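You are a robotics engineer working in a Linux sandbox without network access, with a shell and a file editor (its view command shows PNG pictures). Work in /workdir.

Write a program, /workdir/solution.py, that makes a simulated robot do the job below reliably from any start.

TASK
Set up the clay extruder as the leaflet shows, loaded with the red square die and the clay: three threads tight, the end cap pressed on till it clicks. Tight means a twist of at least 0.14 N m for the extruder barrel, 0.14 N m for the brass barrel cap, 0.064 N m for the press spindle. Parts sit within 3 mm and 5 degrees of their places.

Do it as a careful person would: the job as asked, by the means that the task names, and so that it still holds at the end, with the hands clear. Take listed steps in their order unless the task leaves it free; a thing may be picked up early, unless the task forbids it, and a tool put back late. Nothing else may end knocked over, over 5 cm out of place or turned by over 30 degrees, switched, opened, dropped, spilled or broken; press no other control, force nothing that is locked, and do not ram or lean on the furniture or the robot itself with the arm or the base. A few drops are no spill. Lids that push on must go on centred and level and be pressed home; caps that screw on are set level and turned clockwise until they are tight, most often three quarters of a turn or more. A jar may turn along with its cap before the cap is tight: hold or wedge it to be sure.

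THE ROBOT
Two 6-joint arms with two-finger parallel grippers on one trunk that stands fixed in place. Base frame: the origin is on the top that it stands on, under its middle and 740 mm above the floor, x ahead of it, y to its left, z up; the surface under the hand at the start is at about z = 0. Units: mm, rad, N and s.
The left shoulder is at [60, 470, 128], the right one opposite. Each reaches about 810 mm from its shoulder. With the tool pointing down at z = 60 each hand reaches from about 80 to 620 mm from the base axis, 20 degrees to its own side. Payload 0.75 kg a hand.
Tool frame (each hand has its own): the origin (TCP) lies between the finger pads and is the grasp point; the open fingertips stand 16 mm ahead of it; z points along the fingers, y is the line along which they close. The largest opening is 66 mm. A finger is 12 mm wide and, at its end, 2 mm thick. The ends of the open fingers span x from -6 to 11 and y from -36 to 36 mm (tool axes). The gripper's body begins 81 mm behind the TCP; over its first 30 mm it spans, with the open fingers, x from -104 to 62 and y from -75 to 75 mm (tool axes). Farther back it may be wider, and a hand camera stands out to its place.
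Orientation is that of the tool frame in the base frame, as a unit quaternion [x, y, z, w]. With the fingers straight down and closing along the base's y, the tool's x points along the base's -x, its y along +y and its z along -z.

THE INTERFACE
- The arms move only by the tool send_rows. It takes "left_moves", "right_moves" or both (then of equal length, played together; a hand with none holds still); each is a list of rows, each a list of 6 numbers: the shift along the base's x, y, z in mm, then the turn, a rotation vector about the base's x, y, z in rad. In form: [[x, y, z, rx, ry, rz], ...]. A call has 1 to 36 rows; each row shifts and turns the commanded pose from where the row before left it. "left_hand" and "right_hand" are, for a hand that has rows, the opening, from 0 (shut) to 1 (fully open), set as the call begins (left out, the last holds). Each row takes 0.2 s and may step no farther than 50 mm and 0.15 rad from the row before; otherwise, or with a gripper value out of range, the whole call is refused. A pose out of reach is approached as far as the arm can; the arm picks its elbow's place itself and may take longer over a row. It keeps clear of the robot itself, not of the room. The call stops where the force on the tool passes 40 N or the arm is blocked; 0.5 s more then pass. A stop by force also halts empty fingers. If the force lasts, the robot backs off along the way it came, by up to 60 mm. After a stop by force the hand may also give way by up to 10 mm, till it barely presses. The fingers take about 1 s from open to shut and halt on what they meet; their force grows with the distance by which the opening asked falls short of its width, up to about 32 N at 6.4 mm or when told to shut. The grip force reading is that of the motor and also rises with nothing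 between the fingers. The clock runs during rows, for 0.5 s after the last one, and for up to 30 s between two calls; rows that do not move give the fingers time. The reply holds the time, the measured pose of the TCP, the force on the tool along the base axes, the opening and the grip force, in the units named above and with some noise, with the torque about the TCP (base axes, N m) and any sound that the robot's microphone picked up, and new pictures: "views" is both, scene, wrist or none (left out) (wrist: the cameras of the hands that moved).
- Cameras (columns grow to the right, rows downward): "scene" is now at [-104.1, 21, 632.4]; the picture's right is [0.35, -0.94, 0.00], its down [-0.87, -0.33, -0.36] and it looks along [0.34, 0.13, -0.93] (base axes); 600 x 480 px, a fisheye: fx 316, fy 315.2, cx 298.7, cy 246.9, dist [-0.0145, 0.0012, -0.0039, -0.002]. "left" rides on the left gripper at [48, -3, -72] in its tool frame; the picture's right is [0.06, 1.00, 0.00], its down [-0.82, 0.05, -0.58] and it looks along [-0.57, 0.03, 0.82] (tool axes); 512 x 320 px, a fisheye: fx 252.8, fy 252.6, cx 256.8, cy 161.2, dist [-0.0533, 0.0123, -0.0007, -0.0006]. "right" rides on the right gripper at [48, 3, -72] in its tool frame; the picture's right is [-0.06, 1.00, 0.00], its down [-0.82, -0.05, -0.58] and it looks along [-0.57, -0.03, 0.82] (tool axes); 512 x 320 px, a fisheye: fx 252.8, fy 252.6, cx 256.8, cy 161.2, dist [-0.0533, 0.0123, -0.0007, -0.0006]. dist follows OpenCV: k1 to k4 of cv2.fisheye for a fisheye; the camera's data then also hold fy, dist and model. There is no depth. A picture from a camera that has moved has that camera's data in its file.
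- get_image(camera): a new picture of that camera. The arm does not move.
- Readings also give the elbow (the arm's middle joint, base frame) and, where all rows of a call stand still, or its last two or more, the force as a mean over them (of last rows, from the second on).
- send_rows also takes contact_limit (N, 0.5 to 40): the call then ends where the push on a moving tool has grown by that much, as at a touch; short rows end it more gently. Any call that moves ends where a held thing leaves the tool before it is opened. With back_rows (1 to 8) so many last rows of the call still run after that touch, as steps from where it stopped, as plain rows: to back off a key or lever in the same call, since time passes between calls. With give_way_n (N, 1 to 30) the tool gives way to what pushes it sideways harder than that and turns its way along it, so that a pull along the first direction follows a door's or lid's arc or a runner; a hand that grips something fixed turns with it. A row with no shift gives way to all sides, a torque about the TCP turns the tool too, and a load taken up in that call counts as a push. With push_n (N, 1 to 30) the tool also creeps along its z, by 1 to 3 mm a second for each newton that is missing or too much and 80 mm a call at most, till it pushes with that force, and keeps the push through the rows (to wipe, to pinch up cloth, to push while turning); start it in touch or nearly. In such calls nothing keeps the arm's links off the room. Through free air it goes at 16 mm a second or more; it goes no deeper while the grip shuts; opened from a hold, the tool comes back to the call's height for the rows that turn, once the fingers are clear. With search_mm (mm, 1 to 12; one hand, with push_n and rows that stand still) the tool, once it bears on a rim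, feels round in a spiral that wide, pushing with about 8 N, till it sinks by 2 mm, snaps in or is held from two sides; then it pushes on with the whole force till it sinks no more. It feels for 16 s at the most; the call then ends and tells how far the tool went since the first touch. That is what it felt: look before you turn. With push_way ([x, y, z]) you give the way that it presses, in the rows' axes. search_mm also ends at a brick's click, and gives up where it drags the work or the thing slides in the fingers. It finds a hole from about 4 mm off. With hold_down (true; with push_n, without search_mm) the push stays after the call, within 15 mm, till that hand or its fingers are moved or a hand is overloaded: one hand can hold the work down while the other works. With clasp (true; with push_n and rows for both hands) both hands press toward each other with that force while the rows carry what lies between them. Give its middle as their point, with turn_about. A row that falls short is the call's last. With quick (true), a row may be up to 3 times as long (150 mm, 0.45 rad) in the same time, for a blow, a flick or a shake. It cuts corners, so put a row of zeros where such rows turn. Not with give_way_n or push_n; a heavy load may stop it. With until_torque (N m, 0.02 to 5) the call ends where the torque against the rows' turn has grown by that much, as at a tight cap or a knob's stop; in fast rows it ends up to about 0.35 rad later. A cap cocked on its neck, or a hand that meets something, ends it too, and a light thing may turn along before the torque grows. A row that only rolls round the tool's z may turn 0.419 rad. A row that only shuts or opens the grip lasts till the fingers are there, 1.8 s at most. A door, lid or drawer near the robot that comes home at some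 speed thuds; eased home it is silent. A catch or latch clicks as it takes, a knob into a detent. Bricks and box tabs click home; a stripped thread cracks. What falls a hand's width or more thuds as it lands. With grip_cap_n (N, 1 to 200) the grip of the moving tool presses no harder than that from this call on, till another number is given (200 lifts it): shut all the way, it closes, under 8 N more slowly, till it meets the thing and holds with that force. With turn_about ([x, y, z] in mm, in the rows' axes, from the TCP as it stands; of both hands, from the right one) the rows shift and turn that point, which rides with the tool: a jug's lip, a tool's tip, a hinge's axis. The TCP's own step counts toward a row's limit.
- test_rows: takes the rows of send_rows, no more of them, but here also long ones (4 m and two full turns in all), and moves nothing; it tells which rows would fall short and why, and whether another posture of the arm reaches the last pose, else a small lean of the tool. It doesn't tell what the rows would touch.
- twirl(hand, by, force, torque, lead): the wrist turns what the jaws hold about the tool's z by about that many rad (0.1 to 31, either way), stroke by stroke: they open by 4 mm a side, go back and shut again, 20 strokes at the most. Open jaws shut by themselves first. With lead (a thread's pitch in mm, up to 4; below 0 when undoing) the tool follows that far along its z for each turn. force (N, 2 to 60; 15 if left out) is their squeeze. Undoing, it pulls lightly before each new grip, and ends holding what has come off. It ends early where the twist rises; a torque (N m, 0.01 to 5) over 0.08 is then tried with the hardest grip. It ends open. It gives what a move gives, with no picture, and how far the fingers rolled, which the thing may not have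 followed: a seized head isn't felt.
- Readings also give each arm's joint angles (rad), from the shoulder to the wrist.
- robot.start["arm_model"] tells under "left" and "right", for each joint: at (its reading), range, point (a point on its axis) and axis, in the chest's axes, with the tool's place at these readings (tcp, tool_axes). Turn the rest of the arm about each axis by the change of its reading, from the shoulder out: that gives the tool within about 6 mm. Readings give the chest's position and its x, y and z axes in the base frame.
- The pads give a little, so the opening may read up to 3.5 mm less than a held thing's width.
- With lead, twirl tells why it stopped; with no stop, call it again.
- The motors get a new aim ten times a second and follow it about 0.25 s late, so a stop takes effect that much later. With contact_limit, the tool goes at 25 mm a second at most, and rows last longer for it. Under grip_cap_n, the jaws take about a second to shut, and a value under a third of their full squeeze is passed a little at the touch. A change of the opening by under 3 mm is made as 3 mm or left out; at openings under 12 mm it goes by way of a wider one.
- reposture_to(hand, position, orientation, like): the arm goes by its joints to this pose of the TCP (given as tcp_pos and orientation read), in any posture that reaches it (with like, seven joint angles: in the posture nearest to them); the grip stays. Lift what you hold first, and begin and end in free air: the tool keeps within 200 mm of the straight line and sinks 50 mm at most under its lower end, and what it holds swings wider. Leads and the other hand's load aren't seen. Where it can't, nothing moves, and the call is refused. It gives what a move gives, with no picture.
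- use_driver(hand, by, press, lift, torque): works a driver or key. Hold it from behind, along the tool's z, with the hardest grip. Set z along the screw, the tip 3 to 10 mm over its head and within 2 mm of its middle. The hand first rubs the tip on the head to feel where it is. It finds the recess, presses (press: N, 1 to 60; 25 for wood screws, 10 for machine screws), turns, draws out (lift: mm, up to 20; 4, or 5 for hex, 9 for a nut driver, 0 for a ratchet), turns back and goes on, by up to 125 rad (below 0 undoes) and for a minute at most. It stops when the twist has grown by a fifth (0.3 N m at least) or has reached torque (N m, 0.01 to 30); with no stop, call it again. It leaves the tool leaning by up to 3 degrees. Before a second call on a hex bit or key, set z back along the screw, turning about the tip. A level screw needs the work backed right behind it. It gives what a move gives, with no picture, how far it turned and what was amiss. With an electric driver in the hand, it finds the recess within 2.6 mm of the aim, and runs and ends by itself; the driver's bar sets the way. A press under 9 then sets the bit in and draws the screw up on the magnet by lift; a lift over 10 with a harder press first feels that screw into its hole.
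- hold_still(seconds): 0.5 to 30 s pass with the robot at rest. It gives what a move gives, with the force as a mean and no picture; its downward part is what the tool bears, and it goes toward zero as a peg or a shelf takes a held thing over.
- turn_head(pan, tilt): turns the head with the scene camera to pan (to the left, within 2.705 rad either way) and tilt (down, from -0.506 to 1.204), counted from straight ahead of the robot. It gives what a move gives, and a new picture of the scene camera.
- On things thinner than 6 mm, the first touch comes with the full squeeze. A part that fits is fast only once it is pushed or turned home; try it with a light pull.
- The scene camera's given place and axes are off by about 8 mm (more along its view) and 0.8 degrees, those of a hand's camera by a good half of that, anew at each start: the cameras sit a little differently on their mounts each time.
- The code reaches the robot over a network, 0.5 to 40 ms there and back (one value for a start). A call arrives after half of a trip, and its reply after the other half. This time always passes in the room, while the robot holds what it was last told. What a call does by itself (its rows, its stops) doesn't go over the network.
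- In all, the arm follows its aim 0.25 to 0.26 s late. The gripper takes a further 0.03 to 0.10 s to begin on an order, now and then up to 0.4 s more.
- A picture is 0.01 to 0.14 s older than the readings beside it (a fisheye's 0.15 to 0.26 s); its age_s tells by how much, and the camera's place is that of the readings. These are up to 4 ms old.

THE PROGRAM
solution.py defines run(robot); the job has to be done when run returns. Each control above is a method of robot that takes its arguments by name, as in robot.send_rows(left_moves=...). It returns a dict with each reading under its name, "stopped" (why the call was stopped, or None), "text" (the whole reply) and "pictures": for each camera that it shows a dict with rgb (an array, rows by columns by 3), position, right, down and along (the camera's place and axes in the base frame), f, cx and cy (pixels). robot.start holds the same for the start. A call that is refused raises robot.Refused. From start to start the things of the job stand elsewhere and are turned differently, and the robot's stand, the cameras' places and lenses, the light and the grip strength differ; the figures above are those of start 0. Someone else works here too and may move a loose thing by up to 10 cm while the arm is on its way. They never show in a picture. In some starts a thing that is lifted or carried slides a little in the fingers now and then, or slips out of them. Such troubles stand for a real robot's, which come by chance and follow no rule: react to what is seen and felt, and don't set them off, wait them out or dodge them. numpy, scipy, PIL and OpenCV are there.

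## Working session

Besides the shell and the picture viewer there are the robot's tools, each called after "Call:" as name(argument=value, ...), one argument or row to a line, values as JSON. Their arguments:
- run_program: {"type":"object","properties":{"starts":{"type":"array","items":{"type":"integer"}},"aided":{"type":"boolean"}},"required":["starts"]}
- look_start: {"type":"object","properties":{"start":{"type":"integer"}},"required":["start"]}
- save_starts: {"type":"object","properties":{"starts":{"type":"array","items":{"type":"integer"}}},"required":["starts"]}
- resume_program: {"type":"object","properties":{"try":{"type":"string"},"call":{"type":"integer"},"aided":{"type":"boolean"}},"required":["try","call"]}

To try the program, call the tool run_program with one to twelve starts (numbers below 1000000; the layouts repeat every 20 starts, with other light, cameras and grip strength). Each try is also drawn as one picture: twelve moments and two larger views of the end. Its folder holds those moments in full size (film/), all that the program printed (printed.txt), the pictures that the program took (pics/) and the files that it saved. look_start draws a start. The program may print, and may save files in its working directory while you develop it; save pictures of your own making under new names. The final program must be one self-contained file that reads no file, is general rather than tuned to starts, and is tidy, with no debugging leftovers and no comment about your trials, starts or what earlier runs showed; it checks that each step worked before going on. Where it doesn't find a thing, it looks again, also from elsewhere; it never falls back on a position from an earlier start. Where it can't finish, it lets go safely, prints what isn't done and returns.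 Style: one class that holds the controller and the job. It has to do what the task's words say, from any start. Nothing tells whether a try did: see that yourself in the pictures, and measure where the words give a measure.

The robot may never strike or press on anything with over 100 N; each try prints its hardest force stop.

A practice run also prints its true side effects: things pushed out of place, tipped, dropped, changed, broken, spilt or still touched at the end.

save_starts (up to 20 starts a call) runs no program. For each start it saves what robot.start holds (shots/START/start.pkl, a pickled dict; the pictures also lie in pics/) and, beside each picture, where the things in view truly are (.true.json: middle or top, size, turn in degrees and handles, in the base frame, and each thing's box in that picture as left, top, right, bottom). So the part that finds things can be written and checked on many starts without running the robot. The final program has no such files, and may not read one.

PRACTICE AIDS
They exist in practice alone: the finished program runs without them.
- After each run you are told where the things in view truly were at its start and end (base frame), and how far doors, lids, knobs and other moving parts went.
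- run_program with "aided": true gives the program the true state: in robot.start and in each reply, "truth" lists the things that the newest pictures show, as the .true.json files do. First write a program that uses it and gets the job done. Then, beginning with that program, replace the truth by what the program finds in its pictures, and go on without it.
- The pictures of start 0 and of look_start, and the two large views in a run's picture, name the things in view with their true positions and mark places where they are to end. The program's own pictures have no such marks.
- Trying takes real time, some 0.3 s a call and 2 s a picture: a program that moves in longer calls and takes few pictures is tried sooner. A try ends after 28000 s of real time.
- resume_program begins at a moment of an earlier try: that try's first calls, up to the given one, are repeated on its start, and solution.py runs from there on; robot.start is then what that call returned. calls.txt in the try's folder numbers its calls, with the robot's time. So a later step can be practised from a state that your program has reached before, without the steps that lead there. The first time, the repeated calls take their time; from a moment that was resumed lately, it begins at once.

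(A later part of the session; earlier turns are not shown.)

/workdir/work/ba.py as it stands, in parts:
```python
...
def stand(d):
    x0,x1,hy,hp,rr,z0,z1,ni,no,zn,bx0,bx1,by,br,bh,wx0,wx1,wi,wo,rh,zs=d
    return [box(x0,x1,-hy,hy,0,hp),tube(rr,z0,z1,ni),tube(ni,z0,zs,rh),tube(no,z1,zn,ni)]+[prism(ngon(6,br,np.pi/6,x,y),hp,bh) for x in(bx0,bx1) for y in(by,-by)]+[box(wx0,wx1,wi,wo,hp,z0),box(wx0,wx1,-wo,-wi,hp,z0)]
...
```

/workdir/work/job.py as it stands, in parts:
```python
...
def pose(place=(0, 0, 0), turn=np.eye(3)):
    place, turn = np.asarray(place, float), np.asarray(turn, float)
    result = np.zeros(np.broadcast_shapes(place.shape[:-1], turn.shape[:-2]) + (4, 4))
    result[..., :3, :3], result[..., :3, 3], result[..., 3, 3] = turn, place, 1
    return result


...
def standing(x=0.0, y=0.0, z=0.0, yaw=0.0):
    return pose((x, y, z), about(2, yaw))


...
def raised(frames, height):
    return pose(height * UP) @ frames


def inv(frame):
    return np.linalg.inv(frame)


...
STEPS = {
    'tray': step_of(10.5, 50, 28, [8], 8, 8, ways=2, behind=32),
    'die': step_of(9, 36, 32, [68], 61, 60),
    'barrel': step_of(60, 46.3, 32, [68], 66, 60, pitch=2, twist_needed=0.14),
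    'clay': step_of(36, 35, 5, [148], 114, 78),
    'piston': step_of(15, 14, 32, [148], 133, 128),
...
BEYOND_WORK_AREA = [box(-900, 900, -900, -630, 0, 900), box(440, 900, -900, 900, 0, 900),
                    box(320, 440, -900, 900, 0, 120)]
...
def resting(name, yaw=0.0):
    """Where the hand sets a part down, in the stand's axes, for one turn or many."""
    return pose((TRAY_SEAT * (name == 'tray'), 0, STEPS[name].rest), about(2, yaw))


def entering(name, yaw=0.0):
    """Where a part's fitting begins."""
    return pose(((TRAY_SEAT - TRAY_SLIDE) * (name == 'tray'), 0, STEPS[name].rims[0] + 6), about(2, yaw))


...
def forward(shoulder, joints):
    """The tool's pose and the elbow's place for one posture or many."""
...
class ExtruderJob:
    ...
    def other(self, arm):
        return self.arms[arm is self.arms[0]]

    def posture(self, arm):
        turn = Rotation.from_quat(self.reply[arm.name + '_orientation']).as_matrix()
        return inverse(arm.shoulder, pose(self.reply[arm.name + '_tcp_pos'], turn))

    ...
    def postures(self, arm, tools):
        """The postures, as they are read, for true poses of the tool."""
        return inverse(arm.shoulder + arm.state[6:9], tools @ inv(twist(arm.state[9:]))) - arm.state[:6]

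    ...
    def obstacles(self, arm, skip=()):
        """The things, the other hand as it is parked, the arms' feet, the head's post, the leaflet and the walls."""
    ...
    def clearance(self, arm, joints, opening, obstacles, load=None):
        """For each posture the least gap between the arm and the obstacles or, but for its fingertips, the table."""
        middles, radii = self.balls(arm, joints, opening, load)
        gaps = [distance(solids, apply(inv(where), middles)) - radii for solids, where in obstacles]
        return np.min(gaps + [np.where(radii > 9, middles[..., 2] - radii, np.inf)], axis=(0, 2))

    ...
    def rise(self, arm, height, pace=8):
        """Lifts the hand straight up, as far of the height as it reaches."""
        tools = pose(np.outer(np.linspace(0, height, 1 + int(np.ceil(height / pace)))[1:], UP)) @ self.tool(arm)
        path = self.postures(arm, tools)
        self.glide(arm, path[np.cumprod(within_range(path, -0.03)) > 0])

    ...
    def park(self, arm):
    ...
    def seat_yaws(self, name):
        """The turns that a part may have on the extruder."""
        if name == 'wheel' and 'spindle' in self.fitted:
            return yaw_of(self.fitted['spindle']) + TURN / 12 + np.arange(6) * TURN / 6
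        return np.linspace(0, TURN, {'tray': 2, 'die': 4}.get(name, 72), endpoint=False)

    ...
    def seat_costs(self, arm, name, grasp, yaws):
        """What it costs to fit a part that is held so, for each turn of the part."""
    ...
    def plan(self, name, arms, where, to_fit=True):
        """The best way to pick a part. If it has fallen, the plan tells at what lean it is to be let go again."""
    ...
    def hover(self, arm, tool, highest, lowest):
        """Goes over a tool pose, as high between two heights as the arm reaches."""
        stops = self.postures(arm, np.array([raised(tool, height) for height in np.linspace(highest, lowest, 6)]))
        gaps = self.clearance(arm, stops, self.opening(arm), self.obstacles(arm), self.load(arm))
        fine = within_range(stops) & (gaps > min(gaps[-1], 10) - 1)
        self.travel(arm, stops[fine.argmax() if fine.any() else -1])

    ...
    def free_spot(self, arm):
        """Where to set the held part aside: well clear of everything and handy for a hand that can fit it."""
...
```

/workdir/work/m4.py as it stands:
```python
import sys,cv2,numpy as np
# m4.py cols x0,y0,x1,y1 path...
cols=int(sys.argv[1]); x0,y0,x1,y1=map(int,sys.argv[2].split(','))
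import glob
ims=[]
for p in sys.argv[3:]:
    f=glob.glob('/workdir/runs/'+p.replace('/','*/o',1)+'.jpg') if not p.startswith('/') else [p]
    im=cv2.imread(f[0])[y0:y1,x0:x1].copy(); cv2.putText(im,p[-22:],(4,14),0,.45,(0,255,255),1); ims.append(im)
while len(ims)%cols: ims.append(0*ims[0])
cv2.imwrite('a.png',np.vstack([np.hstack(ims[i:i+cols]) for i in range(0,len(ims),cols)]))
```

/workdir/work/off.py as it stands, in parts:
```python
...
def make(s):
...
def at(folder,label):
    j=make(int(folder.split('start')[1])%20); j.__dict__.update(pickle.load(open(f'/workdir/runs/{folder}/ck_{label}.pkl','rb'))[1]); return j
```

```bash
cd /workdir/work; P='SETBACK|DROP|UPSET|EXAM|RESULT|TOOK|LOWER|Trace' W=175 ./sm 033 8 12 | sed -E 's/ open [0-9.]+ grip [0-9.]+//; s/\.0([],])/\1/g; s/, \[[-0-9., ]+\]\)/)/'
```

```text
== 8
[52] TOOK barrel left fit at [320. 451.1 -0. ] tilt 0.00 ([308, 449, 44], -176, 0)
[55] DROP barrel at [340.3 200.7 82. ]
[58] SETBACK dropped on purpose < adv deliver bring carry hover travel glide
[65] UPSET barrel (array([342.3, 199.1, 44. ]), 0, 0) truth ([326, 196, 44], -168, 0)
[69] EXAM barrel [342.5 200. 44. ] 0 0 truth ([326, 196, 44], -168, 0)
[69] RESULT barrel ([326, 196, 44], -168, 0)
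[89] TOOK die left fit at [126.9 352.1 0. ] tilt 0.45 ([112, 350, 9], -125, 0)
[92] DROP die at [162. 268.1 53.4]
[95] SETBACK dropped on purpose < adv deliver bring carry hover travel glide
[102] UPSET die (array([153. , 239.2, 18. ]), 90, -99) truth ([137, 237, 18], 170, 90)
[102] UPSET barrel (array([342.5, 200. , 44. ]), 0, 0) truth ([326, 196, 44], -168, 0)
[106] EXAM die [152.1 239.3 17.9] 91 -100 truth ([137, 237, 18], 170, 90)
[110] EXAM die [152.5 239.3 17.8] 91 -100 truth ([137, 237, 18], 170, 90)
[117] TOOK die left fit at [154.1 248.1 18. ] tilt 0.38 ([137, 238, 18], 170, 90)
[125] LOWER die True 1 [-129.2 -136.7 10.3] lean 40 ([120, -62, 17], -100, 38)
[132] EXAM die [137.7 -51.8 9. ] 0 -1 truth ([118, -52, 9], -93, 0)
[132] RESULT die ([118, -52, 9], -93, 0)
[148] TOOK spindle left fit at [ 251. -101.9 6. ] tilt 0.39 ([231, -104, 51], -90, 0)
[151] DROP spindle at [261.7 28.3 162.5]
[154] SETBACK dropped on purpose < adv deliver bring carry hover travel glide
[161] UPSET die (array([137.7, -51.8, 9. ]), 0, -1) truth ([118, -52, 9], -93, 0)
[161] UPSET barrel (array([342.5, 200. , 44. ]), 0, 0) truth ([326, 196, 44], -168, 0)
[161] UPSET spindle (array([ 252.8, -101.6, 50.3]), 0, 0) truth ([244, 24, 53], -19, 0)
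[165] SETBACK the spindle is not in its block < examine2 examine examine
[172] UPSET die (array([137.7, -51.8, 9. ]), 0, -1) truth ([118, -52, 9], -93, 0)
[172] UPSET barrel (array([342.5, 200. , 44. ]), 0, 0) truth ([326, 196, 44], -168, 0)
[172] UPSET spindle (array([ 158.6, -413.7, 10. ]), 84, -51) truth ([244, 24, 53], -19, 0)
[172] SETBACK the spindle cannot be gripped where it stands < adv pick take take choose
[178] UPSET die (array([137.7, -51.8, 9. ]), 0, -1) truth ([118, -52, 9], -93, 0)
[178] UPSET barrel (array([342.5, 200. , 44. ]), 0, 0) truth ([326, 196, 44], -168, 0)
[178] UPSET spindle (array([ 158.6, -413.7, 10. ]), 84, -51) truth ([244, 24, 53], -19, 0)
[178] SETBACK the spindle cannot be gripped where it stands < adv pick take take choose
[184] UPSET die (array([137.7, -51.8, 9. ]), 0, -1) truth ([118, -52, 9], -93, 0)
[184] UPSET barrel (array([342.5, 200. , 44. ]), 0, 0) truth ([326, 196, 44], -168, 0)
[184] UPSET spindle (array([ 158.6, -413.7, 10. ]), 84, -51) truth ([244, 24, 53], -19, 0)
[184] SETBACK the spindle cannot be gripped where it stands < adv pick take take choose
[190] UPSET die (array([137.7, -51.8, 9. ]), 0, -1) truth ([118, -52, 9], -93, 0)
[190] UPSET barrel (array([342.5, 200. , 44. ]), 0, 0) truth ([326, 196, 44], -168, 0)
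[190] UPSET spindle (array([ 158.6, -413.7, 10. ]), 84, -51) truth ([244, 24, 53], -19, 0)
[190] SETBACK the spindle cannot be gripped where it stands < adv pick take take choose
[196] UPSET die (array([137.7, -51.8, 9. ]), 0, -1) truth ([118, -52, 9], -93, 0)
[196] UPSET barrel (array([342.5, 200. , 44. ]), 0, 0) truth ([326, 196, 44], -168, 0)
[196] UPSET spindle (array([ 158.6, -413.7, 10. ]), 84, -51) truth ([244, 24, 53], -19, 0)
[196] SETBACK the spindle cannot be gripped where it stands < adv pick take take choose
[202] UPSET die (array([137.7, -51.8, 9. ]), 0, -1) truth ([118, -52, 9], -93, 0)
[202] UPSET barrel (array([342.5, 200. , 44. ]), 0, 0) truth ([326, 196, 44], -168, 0)
[202] UPSET spindle (array([ 158.6, -413.7, 10. ]), 84, -51) truth ([244, 24, 53], -19, 0)
[202] SETBACK the spindle cannot be gripped where it stands < adv pick take take choose
[208] UPSET die (array([137.7, -51.8, 9. ]), 0, -1) truth ([118, -52, 9], -93, 0)
[208] UPSET barrel (array([342.5, 200. , 44. ]), 0, 0) truth ([326, 196, 44], -168, 0)
[208] UPSET spindle (array([ 158.6, -413.7, 10. ]), 84, -51) truth ([244, 24, 53], -19, 0)
[208] SETBACK the spindle cannot be gripped where it stands < adv pick take take choose
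[208] RESULT spindle ([244, 24, 53], -19, 0)
[214] UPSET die (array([137.7, -51.8, 9. ]), 0, -1) truth ([118, -52, 9], -93, 0)
[214] UPSET barrel (array([342.5, 200. , 44. ]), 0, 0) truth ([326, 196, 44], -168, 0)
[214] UPSET spindle (array([ 158.6, -413.7, 10. ]), 84, -51) truth ([244, 24, 53], -19, 0)
[229] TOOK clay left fit at [ 51.5 114.5 0. ] tilt 0.01 ([34, 114, 25], -25, 0)
[232] DROP clay at [145.5 72.2 90.2]
[235] SETBACK dropped on purpose < adv deliver bring carry hover travel glide
[242] UPSET die (array([137.7, -51.8, 9. ]), 0, -1) truth ([118, -52, 9], -93, 0)
[242] UPSET barrel (array([342.5, 200. , 44. ]), 0, 0) truth ([326, 196, 44], -168, 0)
[242] UPSET clay (array([136.3, 72.7, 25. ]), 0, 0) truth ([121, 72, 25], -13, 0)
[242] UPSET spindle (array([ 158.6, -413.7, 10. ]), 84, -51) truth ([244, 24, 53], -19, 0)
[246] EXAM clay [138.3 72.7 25. ] 0 0 truth ([121, 72, 25], -13, 0)
[246] RESULT clay ([121, 72, 25], -13, 0)
[261] TOOK cap left fit at [ 366.2 -132.7 0. ] tilt 0.52 ([346, -137, 18], 127, 0)
[264] DROP cap at [330.7 -85.1 58.5]
[267] SETBACK dropped on purpose < adv deliver bring carry hover travel glide
[274] UPSET die (array([137.7, -51.8, 9. ]), 0, -1) truth ([118, -52, 9], -93, 0)
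[274] UPSET cap (array([335.1, -88.1, 18. ]), 0, 0) truth ([314, -90, 18], 140, 0)
[274] UPSET spindle (array([ 158.6, -413.7, 10. ]), 84, -51) truth ([244, 24, 53], -19, 0)
[274] UPSET barrel (array([342.5, 200. , 44. ]), 0, 0) truth ([326, 196, 44], -168, 0)
[274] UPSET clay (array([138.3, 72.7, 25. ]), 0, 0) truth ([121, 72, 25], -13, 0)
[278] EXAM cap [332.7 -88.5 18. ] 0 0 truth ([314, -90, 18], 140, 0)
[278] RESULT cap ([314, -90, 18], 140, 0)
== 12
[53] TOOK spindle left fit at [190.6 -95.3 6. ] tilt 0.26 ([186, -84, 51], -102, 1)
[56] DROP spindle at [228.1 -12.8 135.8]
[59] SETBACK dropped on purpose < adv deliver bring carry hover travel glide
[66] UPSET spindle (array([190.5, -95.6, 50.3]), 0, -14) truth ([189, -77, 41], 137, 81)
[70] SETBACK the spindle is not in its block < examine2 examine examine
[77] UPSET spindle (array([409.9, 328.9, 10. ]), 84, -91) truth ([189, -77, 41], 137, 81)
[77] SETBACK the spindle cannot be gripped where it stands < adv pick take take choose
[83] UPSET spindle (array([409.9, 328.9, 10. ]), 84, -91) truth ([189, -77, 41], 137, 81)
[83] SETBACK the spindle cannot be gripped where it stands < adv pick take take choose
[89] UPSET spindle (array([409.9, 328.9, 10. ]), 84, -91) truth ([189, -77, 41], 137, 81)
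[89] SETBACK the spindle cannot be gripped where it stands < adv pick take take choose
[95] UPSET spindle (array([409.9, 328.9, 10. ]), 84, -91) truth ([189, -77, 41], 137, 81)
[95] SETBACK the spindle cannot be gripped where it stands < adv pick take take choose
[101] UPSET spindle (array([409.9, 328.9, 10. ]), 84, -91) truth ([189, -77, 41], 137, 81)
[101] SETBACK the spindle cannot be gripped where it stands < adv pick take take choose
[107] UPSET spindle (array([409.9, 328.9, 10. ]), 84, -91) truth ([189, -77, 41], 137, 81)
[107] SETBACK the spindle cannot be gripped where it stands < adv pick take take choose
[113] UPSET spindle (array([409.9, 328.9, 10. ]), 84, -91) truth ([189, -77, 41], 137, 81)
[113] SETBACK the spindle cannot be gripped where it stands < adv pick take take choose
[113] RESULT spindle ([189, -77, 41], 137, 81)
[119] UPSET spindle (array([409.9, 328.9, 10. ]), 84, -91) truth ([189, -77, 41], 137, 81)
[133] TOOK clay left fit at [372.4 204.5 -0. ] tilt 0.00 ([368, 217, 25], 88, 0)
[136] DROP clay at [336.8 129.8 90.7]
[139] SETBACK dropped on purpose < adv deliver bring carry hover travel glide
[146] UPSET spindle (array([409.9, 328.9, 10. ]), 84, -91) truth ([189, -77, 41], 137, 81)
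[146] UPSET clay (array([351.3, 145.3, 25. ]), 0, 0) truth ([348, 159, 25], 85, 0)
[150] EXAM clay [352.8 146.1 25. ] 0 0 truth ([348, 159, 25], 85, 0)
[150] RESULT clay ([348, 159, 25], 85, 0)
[153] SETBACK the right arm has no free way < adv pick take take hover travel
[159] UPSET spindle (array([409.9, 328.9, 10. ]), 84, -91) truth ([189, -77, 41], 137, 81)
[159] UPSET clay (array([352.8, 146.1, 25. ]), 0, 0) truth ([348, 159, 25], 85, 0)
[161] SETBACK the right arm has no free way < examine2 hover travel
[167] UPSET spindle (array([409.9, 328.9, 10. ]), 84, -91) truth ([189, -77, 41], 137, 81)
[167] UPSET clay (array([352.8, 146.1, 25. ]), 0, 0) truth ([348, 159, 25], 85, 0)
[169] SETBACK the right arm has no free way < examine2 hover travel
[175] UPSET spindle (array([409.9, 328.9, 10. ]), 84, -91) truth ([189, -77, 41], 137, 81)
[175] UPSET clay (array([352.8, 146.1, 25. ]), 0, 0) truth ([348, 159, 25], 85, 0)
[177] SETBACK the right arm has no free way < examine2 hover travel
[183] UPSET spindle (array([409.9, 328.9, 10. ]), 84, -91) truth ([189, -77, 41], 137, 81)
[183] UPSET clay (array([352.8, 146.1, 25. ]), 0, 0) truth ([348, 159, 25], 85, 0)
[185] SETBACK the right arm has no free way < examine2 hover travel
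[191] UPSET spindle (array([409.9, 328.9, 10. ]), 84, -91) truth ([189, -77, 41], 137, 81)
[191] UPSET clay (array([352.8, 146.1, 25. ]), 0, 0) truth ([348, 159, 25], 85, 0)
[193] SETBACK the right arm has no free way < examine2 hover travel
[199] UPSET spindle (array([409.9, 328.9, 10. ]), 84, -91) truth ([189, -77, 41], 137, 81)
[199] UPSET clay (array([352.8, 146.1, 25. ]), 0, 0) truth ([348, 159, 25], 85, 0)
[201] SETBACK the right arm has no free way < examine2 hover travel
[207] UPSET spindle (array([409.9, 328.9, 10. ]), 84, -91) truth ([189, -77, 41], 137, 81)
[207] UPSET clay (array([352.8, 146.1, 25. ]), 0, 0) truth ([348, 159, 25], 85, 0)
[209] SETBACK the right arm has no free way < examine2 hover travel
[215] UPSET spindle (array([409.9, 328.9, 10. ]), 84, -91) truth ([189, -77, 41], 137, 81)
[215] UPSET clay (array([352.8, 146.1, 25. ]), 0, 0) truth ([348, 159, 25], 85, 0)
[217] SETBACK the right arm has no free way < examine2 hover travel
[217] RESULT cap ([40, -250, 18], 80, 0)
[223] UPSET spindle (array([409.9, 328.9, 10. ]), 84, -91) truth ([189, -77, 41], 137, 81)
[223] UPSET clay (array([352.8, 146.1, 25. ]), 0, 0) truth ([348, 159, 25], 85, 0)
[235] TOOK die left fit at [-21.2 122. 0. ] tilt 0.00 ([-26, 134, 9], -45, 0)
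[238] DROP die at [ 43.7 178.6 70. ]
[241] SETBACK dropped on purpose < adv deliver bring carry hover travel glide
[248] UPSET spindle (array([409.9, 328.9, 10. ]), 84, -91) truth ([189, -77, 41], 137, 81)
[248] UPSET clay (array([352.8, 146.1, 25. ]), 0, 0) truth ([348, 159, 25], 85, 0)
[248] UPSET die (array([ 51.8, 172.9, 9. ]), 0, 0) truth ([47, 184, 9], -34, 0)
[252] EXAM die [ 51.5 172.1 9. ] 0 -34 truth ([47, 184, 9], -34, 0)
[252] RESULT die ([47, 184, 9], -34, 0)
[268] TOOK barrel left fit at [76. 86.1 0. ] tilt 0.01 ([73, 98, 44], 97, 0)
[271] DROP barrel at [135.7 65. 60.6]
[274] SETBACK dropped on purpose < adv deliver bring carry hover travel glide
[281] UPSET spindle (array([409.9, 328.9, 10. ]), 84, -91) truth ([189, -77, 41], 137, 81)
[281] UPSET clay (array([352.8, 146.1, 25. ]), 0, 0) truth ([348, 159, 25], 85, 0)
[281] UPSET die (array([ 51.5, 172.1, 9. ]), 0, -34) truth ([47, 184, 9], -34, 0)
[281] UPSET barrel (array([61.2, 62.3, 25.6]), 93, -175) truth ([55, 77, 26], 87, 93)
[281] SETBACK the barrel cannot be gripped where it stands < adv pick take take choose
[287] UPSET spindle (array([409.9, 328.9, 10. ]), 84, -91) truth ([189, -77, 41], 137, 81)
[287] UPSET clay (array([352.8, 146.1, 25. ]), 0, 0) truth ([348, 159, 25], 85, 0)
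[287] UPSET die (array([ 51.5, 172.1, 9. ]), 0, -34) truth ([47, 184, 9], -34, 0)
[287] UPSET barrel (array([61.2, 62.3, 25.6]), 93, -175) truth ([55, 77, 26], 87, 93)
[287] SETBACK the barrel cannot be gripped where it stands < adv pick take take choose
[293] UPSET spindle (array([409.9, 328.9, 10. ]), 84, -91) truth ([189, -77, 41], 137, 81)
[293] UPSET clay (array([352.8, 146.1, 25. ]), 0, 0) truth ([348, 159, 25], 85, 0)
[293] UPSET die (array([ 51.5, 172.1, 9. ]), 0, -34) truth ([47, 184, 9], -34, 0)
[293] UPSET barrel (array([61.2, 62.3, 25.6]), 93, -175) truth ([55, 77, 26], 87, 93)
[293] SETBACK the barrel cannot be gripped where it stands < adv pick take take choose
[299] UPSET spindle (array([409.9, 328.9, 10. ]), 84, -91) truth ([189, -77, 41], 137, 81)
[299] UPSET clay (array([352.8, 146.1, 25. ]), 0, 0) truth ([348, 159, 25], 85, 0)
[299] UPSET die (array([ 51.5, 172.1, 9. ]), 0, -34) truth ([47, 184, 9], -34, 0)
[299] UPSET barrel (array([61.2, 62.3, 25.6]), 93, -175) truth ([55, 77, 26], 87, 93)
[299] SETBACK the barrel cannot be gripped where it stands < adv pick take take choose
[305] UPSET spindle (array([409.9, 328.9, 10. ]), 84, -91) truth ([189, -77, 41], 137, 81)
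[305] UPSET clay (array([352.8, 146.1, 25. ]), 0, 0) truth ([348, 159, 25], 85, 0)
[305] UPSET die (array([ 51.5, 172.1, 9. ]), 0, -34) truth ([47, 184, 9], -34, 0)
[305] UPSET barrel (array([61.2, 62.3, 25.6]), 93, -175) truth ([55, 77, 26], 87, 93)
[305] SETBACK the barrel cannot be gripped where it stands < adv pick take take choose
[311] UPSET spindle (array([409.9, 328.9, 10. ]), 84, -91) truth ([189, -77, 41], 137, 81)
[311] UPSET clay (array([352.8, 146.1, 25. ]), 0, 0) truth ([348, 159, 25], 85, 0)
[311] UPSET die (array([ 51.5, 172.1, 9. ]), 0, -34) truth ([47, 184, 9], -34, 0)
[311] UPSET barrel (array([61.2, 62.3, 25.6]), 93, -175) truth ([55, 77, 26], 87, 93)
[311] SETBACK the barrel cannot be gripped where it stands < adv pick take take choose
[317] UPSET spindle (array([409.9, 328.9, 10. ]), 84, -91) truth ([189, -77, 41], 137, 81)
[317] UPSET clay (array([352.8, 146.1, 25. ]), 0, 0) truth ([348, 159, 25], 85, 0)
[317] UPSET die (array([ 51.5, 172.1, 9. ]), 0, -34) truth ([47, 184, 9], -34, 0)
[317] UPSET barrel (array([61.2, 62.3, 25.6]), 93, -175) truth ([55, 77, 26], 87, 93)
[317] SETBACK the barrel cannot be gripped where it stands < adv pick take take choose
[323] UPSET spindle (array([409.9, 328.9, 10. ]), 84, -91) truth ([189, -77, 41], 137, 81)
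[323] UPSET clay (array([352.8, 146.1, 25. ]), 0, 0) truth ([348, 159, 25], 85, 0)
[323] UPSET die (array([ 51.5, 172.1, 9. ]), 0, -34) truth ([47, 184, 9], -34, 0)
[323] UPSET barrel (array([61.2, 62.3, 25.6]), 93, -175) truth ([55, 77, 26], 87, 93)
[323] SETBACK the barrel cannot be gripped where it stands < adv pick take take choose
[323] RESULT barrel ([55, 77, 26], 87, 93)
```

```bash
cd /workdir/work; export OMP_NUM_THREADS=1 OPENBLAS_NUM_THREADS=1; cat > sd <<'E'
#!/bin/bash
# sd run start... : compact drop-test log
r=$1; shift
for s in "$@"; do echo == $s; grep -E "SETBACK|DROP|UPSET|EXAM|RESULT|Trace|Error" /workdir/runs/${r}_start$s/log.txt | sed -E 's/array//g; s/; the commanded pose[^<]*/ /; s/([0-9])\.[0-9]*/\1/g; s/, \[[-0-9, ]+\]\)/)/; s/[][(),]/ /g; s/ +/ /g; s/ <.*//; s/SETBACK //; s/the (left|right) arm was stopped: stopped in row [0-9]+ //' | awk '$2=="DROP"{cur=$3} /on purpose/{next} $2=="UPSET"&&$3!=cur{next} {k=$0; sub(/^ *[0-9]+ /,"",k); if(!(k in seen)) print; seen[k]=1}' | cut -c1-100; done
E
chmod +x sd; ls ../runs/033_start12/ | grep ck_ | tr '\n' ' '; cat > t1.py <<'E'
from off import *
j=at('033_start12',150); arm=j.arms[1]
print({k:v[:3,3] for k,v in j.places.items()}, j.stand[:3,3],arm.state[6:9])
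p=j.plan('cap',j.arms,j.places['cap']); print(p.arm.name,p.cost); arm=p.arm
tool=j.places['cap']@p.grasp
for h in (p.over+55,p.over,0):
    q=j.postures(arm,raised(tool,h)); print(h,np.round(q,2),[round(float(j.clearance(arm,q,66,[o])[0])) for o in j.obstacles(arm)])
q0=j.posture(arm); print(np.round(q0,2))
for q in np.linspace(q0,j.postures(arm,raised(tool,p.over+55)),6): print(j.tool(arm,q)[:3,3],[round(float(j.clearance(arm,q,66,[o])[0])) for o in j.obstacles(arm)])
E
python t1.py; grep -n "^\[15[0-3]\]" ../runs/033_start12/log.txt | grep -v " fit " | cut -c1-150
```

```text
ck_101.pkl ck_107.pkl ck_113.pkl ck_119.pkl ck_150.pkl ck_223.pkl ck_252.pkl ck_281.pkl ck_287.pkl ck_293.pkl ck_299.pkl ck_305.pkl ck_311.pkl ck_317.pkl ck_323.pkl ck_39.pkl ck_77.pkl ck_83.pkl ck_89.pkl ck_95.pkl {'tray': array([206.5, 162.4,   0. ]), 'block': array([190.2, -95.7,   0. ]), 'cap': array([  42.8, -262.9,    0. ]), 'wheel': array([ 387.6, -113.5,    0. ]), 'barrel': array([77.8, 87. ,  0. ]), 'die': array([-21.2, 123.5,   0. ]), 'round die': array([154.7, 267.9,   0. ]), 'triangle die': array([156. , 407.7,   0. ]), 'piston': array([ 339.4, -224.3,    0. ]), 'end cap': array([ 194.5, -342.8,    0. ]), 'spindle': array([410.6, 373. ,   5.4]), 'clay': array([352.8, 146.1,   0. ])} [254.5  67.3   0. ] [  3.2 -11.    0.1]
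right 3.4952692934592617
82 [ 1.3  1.7 -2.2  0.4  1.2 -1.9] [140, 140, 68, 140, 140, 140, 140, 140, 140, 140, 140, 140, 140, 140, 140, 77, 140, 140, 140, 140, -3]
27 [ 1.3  1.6 -2.3  0.4  1.  -2. ] [85, 85, 21, 85, 85, 85, 85, 85, 85, 85, 85, 85, 85, 85, 85, 52, 85, 85, 85, 85, 32]
0 [ 1.3  1.5 -2.3  0.5  0.9 -2.1] [58, 58, 7, 58, 58, 58, 58, 58, 58, 58, 58, 58, 58, 58, 58, 41, 58, 58, 58, 58, 54]
[ 0.3  1.7 -1.7  0.   1.6 -0. ]
[ 301.2 -413.4  241.7] [176, 176, 176, 176, 176, 176, 176, 176, 176, 176, 176, 176, 176, 176, 176, 110, 176, 176, 176, 176, 29]
[ 271.  -353.9  214.4] [176, 176, 176, 176, 176, 176, 176, 176, 176, 176, 176, 176, 176, 176, 176, 110, 176, 176, 176, 176, 20]
[ 225.3 -306.   188.6] [176, 176, 176, 176, 176, 176, 176, 176, 174, 163, 176, 176, 176, 176, 176, 110, 176, 176, 176, 176, 12]
[ 168.6 -273.7  164.4] [176, 166, 142, 176, 176, 176, 176, 176, 176, 145, 176, 176, 176, 176, 176, 110, 176, 176, 176, 176, 5]
[ 106.4 -259.2  141.8] [158, 146, 99, 158, 158, 158, 158, 158, 158, 154, 158, 158, 158, 158, 158, 97, 158, 158, 158, 158, 0]
[  44.3 -262.9  120.6] [140, 140, 68, 140, 140, 140, 140, 140, 140, 140, 140, 140, 140, 140, 140, 77, 140, 140, 140, 140, -3]
157:[150] EXAM clay [352.8 146.1  25. ] 0 0 truth ([348.0, 159.0, 25.0], 85.0, 0, [0.0, 50.0])
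158:[150] RESULT clay ([348.0, 159.0, 25.0], 85.0, 0, [0.0, 50.0])
159:[150] CHECKPOINT 150
160:[150] ADVANCE cap t 278.3
161:[151]   go l glide 11 at [303.3 398.6 239. ] err [ 3.3 -1.4 -1. ] dq [ -4 -14   8   2  -2  -1]
162:[153] SETBACK the right arm has no free way < advance advance pick take take hover travel
```

```bash
cd /workdir/work; export OMP_NUM_THREADS=1 OPENBLAS_NUM_THREADS=1; cat > t_travel.py <<'E'
from off import *
import job
class J(ExtruderJob):
    def goto(s,arm,q):
        P=forward(arm.shoulder,q)[0]; s.reply[arm.name+'_tcp_pos']=P[:3,3]; s.reply[arm.name+'_orientation']=Rotation.from_matrix(P[:3,:3]).as_quat()
    def glide(s,arm,path,ease=1):
        if len(path):
            g=s.clearance(arm,path,40,[(BEYOND_WORK_AREA[:1],s.stand)]).min(); s.wall=min(s.wall,g); s.goto(arm,path[-1])
rng=np.random.default_rng(int(sys.argv[1]))
for L in range(int(sys.argv[1])%2,20,2):
    j=make(L); j.__class__=J; j.leaflet=standing(650,0) if j.leaflet is None else j.leaflet; j.wall=99; out=[]; t0=time.time()
    for a in j.arms: a.anchored=True; a.state[6:8]=rng.normal(0,9,2)
    j.stand[:2,3]+=rng.normal(0,6,2)
    for n in STEPS:
        if n not in j.places: out.append(n+'?'); continue
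        try:
            p=j.plan(n,j.arms,j.places[n]); fit=p.cost<5 or n=='spindle'
            if not fit: p=j.plan(n,j.arms,j.places[n],False); out.append(n+'>aside')
            arm=p.arm; j.park(j.other(arm)); T=j.places[n]@p.grasp; j.reply[arm.name+'_opening']=66
            j.hover(arm,T,p.over+55,p.over); j.reply[arm.name+'_opening']=p.opening; j.hover(arm,T,p.over,p.over); j.goto(arm,j.postures(arm,T))
            arm.held,arm.grip=n,inv(p.grasp); del j.places[n]; j.reply[arm.name+'_opening']=p.width; j.rise(arm,45 if n=='spindle' else 25,6)
            if fit:
                y=j.seat_yaws(n); y=y[j.seat_costs(arm,n,p.grasp,y).argmin()]; j.hover(arm,j.stand@entering(n,y)@p.grasp,30,0)
            else: j.hover(arm,j.free_spot(arm)@p.grasp,40,10)
            arm.held=None; j.rise(arm,40)
        except Exception as e: out.append(f'{n}: {e}'); j.places.pop(n,None); arm.held=None
        j.fitted[n]=standing(*resting(n)[:2,3],STEPS[n].seat)
    print(L,out,'wall %.0f'%j.wall,'%.0fs'%(time.time()-t0),flush=True)
E
(python t_travel.py 0 > s0.txt 2>&1 &); python t_travel.py 1 > s1.txt 2>&1; sleep 8; cat s0.txt s1.txt | sort -n | cut -c1-150
```

```text
0 [] wall 48 7s
1 [] wall 10 6s
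2 [] wall 50 7s
3 ['cap>aside', 'wheel>aside', 'end cap>aside'] wall 10 24s
4 ['tray>aside'] wall 13 11s
5 ['end cap>aside'] wall 50 16s
6 [] wall 51 7s
7 [] wall 48 7s
8 [] wall 20 9s
9 [] wall 40 8s
10 [] wall 48 8s
11 [] wall 14 10s
12 ['tray>aside'] wall 12 10s
13 [] wall 33 8s
14 ['cap>aside', 'wheel>aside', 'end cap: the left arm has no free way'] wall 12 22s
15 [] wall 48 9s
16 [] wall 37 7s
17 ['cap>aside', 'wheel>aside', 'end cap>aside'] wall 9 25s
18 ['wheel>aside', 'end cap>aside'] wall 38 18s
19 ['tray>aside'] wall 45 9s
```

```bash
cd /workdir/runs; for d in 031_start103 031_start110 032_start120 032_start122 032_start127 032_start131 030_start110 030_start103; do echo == $d; grep -E "TOOK|STOP.*left the tool| go . " $d/log.txt | awk '/TOOK/{t=$0} /STOP/{s=$0; getline g; print substr(t,1,62) " | " substr(s,22,22) " | " substr(g,1,60)}'; done 2>/dev/null | sed -E 's/ +/ /g'
```

```text
== 031_start103
[291] TOOK cap right aside at [ 146.7 -325.8 -0. ] tilt 0.26 | stopped in row 6 (righ | [293] go r travel 10 at [ 161.3 -170.5 82.1] err [ 40. 
== 031_start110
[83] TOOK tray right fit at [433.4 -34.6 0. ] tilt 0.00 F[1. | topped in row 6 (right | [86] go r travel 23 at [396.6 -48.6 132.7] err [189.8 -89.
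== 032_start120
[211] TOOK clay right fit at [ 25.2 143. 0. ] tilt 0.39 F[- | stopped in row 6 (righ | [212] go r rise 5 at [ 25.1 139.7 75.9] err [ 0.2 -0.5 -3
[237] TOOK clay right fit at [ 24. 141.6 0. ] tilt 0.39 F[ | stopped in row 6 (righ | [238] go r rise 5 at [ 23.2 139.5 78.5] err [-0.6 -2.3 -1
== 032_start122
[131] TOOK barrel right fit at [325.9 118. 0. ] tilt 0.52 F | stopped in row 5 (righ | [134] go r travel 24 at [298. 49.3 180.2] err [-57.7 114
== 032_start127
[417] TOOK spindle right fit at [ 414.6 -164. 6. ] tilt 0. | stopped in row 7 (righ | [418] go r rise 8 at [ 412.6 -164.4 105.7] err [ -1.1 0
== 032_start131
[176] TOOK barrel left fit at [362.1 72.9 0. ] tilt 0.01 F[ | stopped in row 7 (left | [179] go l travel 18 at [339.2 68.3 187.7] err [86.6 -9.9
== 030_start110
[229] TOOK clay left fit at [437.7 252.9 0. ] tilt 0.12 F[-0 | stopped in row 8 (left | [232] go l travel 14 at [372.8 141.4 179.8] err [ 23.1 100
== 030_start103
[52] TOOK tray left fit at [188.9 173. 0. ] tilt 0.01 F[0.3 | topped in row 10 (left | [55] go l travel 14 at [182.9 150.9 98.2] err [-24.8 72.
[78] TOOK tray left fit at [191.3 153.2 0. ] tilt 0.00 F[-0. | topped in row 5 (left | [81] go l travel 4 at [211.2 78.5 66.3] err [ 1.7 -0. -
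[662] TOOK spindle left aside at [352.2 80. 173.2] tilt 0.28 | stopped in row 5 (left | [677] go l travel 10 at [361.9 22.6 282. ] err [-41.6 58
[738] TOOK spindle left aside at [352.3 79.8 173.5] tilt 0.27 | stopped in row 11 (lef | [752] go l travel 25 at [359.3 52.3 260.4] err [-44.1 88
```

```bash
cd /workdir/work; grep -E "^\[(70|81|92)\]" ../runs/033_start0/log.txt | grep " fit " | awk '{print $3,$4,$6,$8}' | tr '\n' ';'; echo; grep -E "^\[(100|133|343)\]" ../runs/033_start6/log.txt | grep " fit " | awk '{print $3,$4,$6,$8}' | tr '\n' ';'; echo;  grep -E "^\[(181|268)\]" ../runs/033_start0/log.txt | grep " fit " | awk '{print $3,$4,$6,$8}' | tr '\n' ';'; ls ../runs/033_start0/o0070* ../runs/033_start0/o0096* | tr '\n' ' ' | sed 's#../runs/033_start0/##g'
```

```text
70_1 sight_stand 0.87 0.72;70_2 seek 0.18 0.13;70_3 seek 0.18 0.15;70_4 seek 0.21 0.12;70_5 seek 0.15 0.14;70_6 seek 0.68 0.53;70_7 seek 0.73 0.64;70_8 seek 0.30 0.20;70_9 seek 0.48 0.30;70_10 seek 0.29 0.16;70_11 seek 0.30 0.23;70_12 seek 0.26 0.19;70_13 seek 0.33 0.23;70_14 measure 0.67 0.58;81_1 sight_stand 0.00 0.00;81_2 seek 0.24 0.15;81_3 seek 0.19 0.16;81_4 seek 0.23 0.14;81_5 seek 0.21 0.15;81_6 seek 0.16 0.15;81_7 seek 0.25 0.22;81_8 seek 0.58 0.47;81_9 seek 0.43 0.30;81_10 seek 0.09 0.10;81_11 seek 0.19 0.13;81_12 seek 0.34 0.28;81_13 seek 0.29 0.19;81_14 measure 0.62 0.47;92_1 sight_stand 0.78 0.58;92_2 seek 0.23 0.15;92_3 seek 0.05 0.06;92_4 seek 0.14 0.11;92_5 seek 0.15 0.12;92_6 seek 0.40 0.28;92_7 seek 0.51 0.31;92_8 seek 0.24 0.19;92_9 seek 0.39 0.29;92_10 seek 0.23 0.15;92_11 seek 0.23 0.13;92_12 seek 0.23 0.16;92_13 seek 0.27 0.19;92_14 measure 0.79 0.53;
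100_1 sight_stand 0.82 0.63;100_2 seek 0.43 0.33;100_3 seek 0.23 0.17;100_4 seek 0.25 0.16;100_5 seek 0.17 0.09;100_6 seek 0.47 0.31;100_7 seek 0.44 0.30;100_8 seek 0.34 0.23;100_9 seek 0.36 0.22;100_10 seek 0.30 0.19;100_11 seek 0.36 0.25;100_12 seek 0.31 0.18;100_13 seek 0.25 0.18;100_14 measure 0.44 0.33;133_1 sight_stand 0.00 0.00;133_2 seek 0.50 0.36;133_3 seek 0.27 0.17;133_4 seek 0.29 0.19;133_5 seek 0.47 0.28;133_6 seek 0.35 0.23;133_7 seek 0.24 0.17;133_8 seek 0.18 0.14;133_9 seek 0.39 0.25;133_10 seek 0.38 0.28;133_11 measure 0.42 0.30;343_1 sight_stand 0.86 0.65;343_2 seek 0.12 0.10;343_3 seek 0.12 0.10;343_4 seek 0.15 0.10;343_5 seek 0.13 0.09;343_6 seek 0.44 0.32;343_7 seek 0.76 0.54;343_8 seek 0.63 0.46;343_9 seek 0.31 0.25;343_10 seek 0.18 0.12;343_11 seek 0.21 0.13;343_12 seek 0.16 0.12;343_13 seek 0.21 0.16;343_14 measure 0.83 0.61;
181_1 sight_stand 0.83 0.65;181_2 measure 0.30 0.24;268_1 sight_stand 0.77 0.56;268_2 seek 0.57 0.30;268_3 seek 0.21 0.15;268_4 seek 0.37 0.23;268_5 seek 0.56 0.35;268_6 seek 0.32 0.19;268_7 seek 0.51 0.40;268_8 seek 0.20 0.15;268_9 seek 0.42 0.33;268_10 measure 0.50 0.33;o0070_1.jpg o0070_10.jpg o0070_11.jpg o0070_12.jpg o0070_13.jpg o0070_14.jpg o0070_2.jpg o0070_3.jpg o0070_4.jpg o0070_5.jpg o0070_6.jpg o0070_7.jpg o0070_8.jpg o0070_9.jpg o0096_1.jpg o0096_2.jpg 
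```

```bash
cd /workdir/work; python m4.py 3 200,60,840,520 033_start0/0070_7 033_start0/0092_14 033_start6/0343_7 033_start6/0100_6 033_start6/0133_2 033_start0/0268_10
```

```text
(no output)
```

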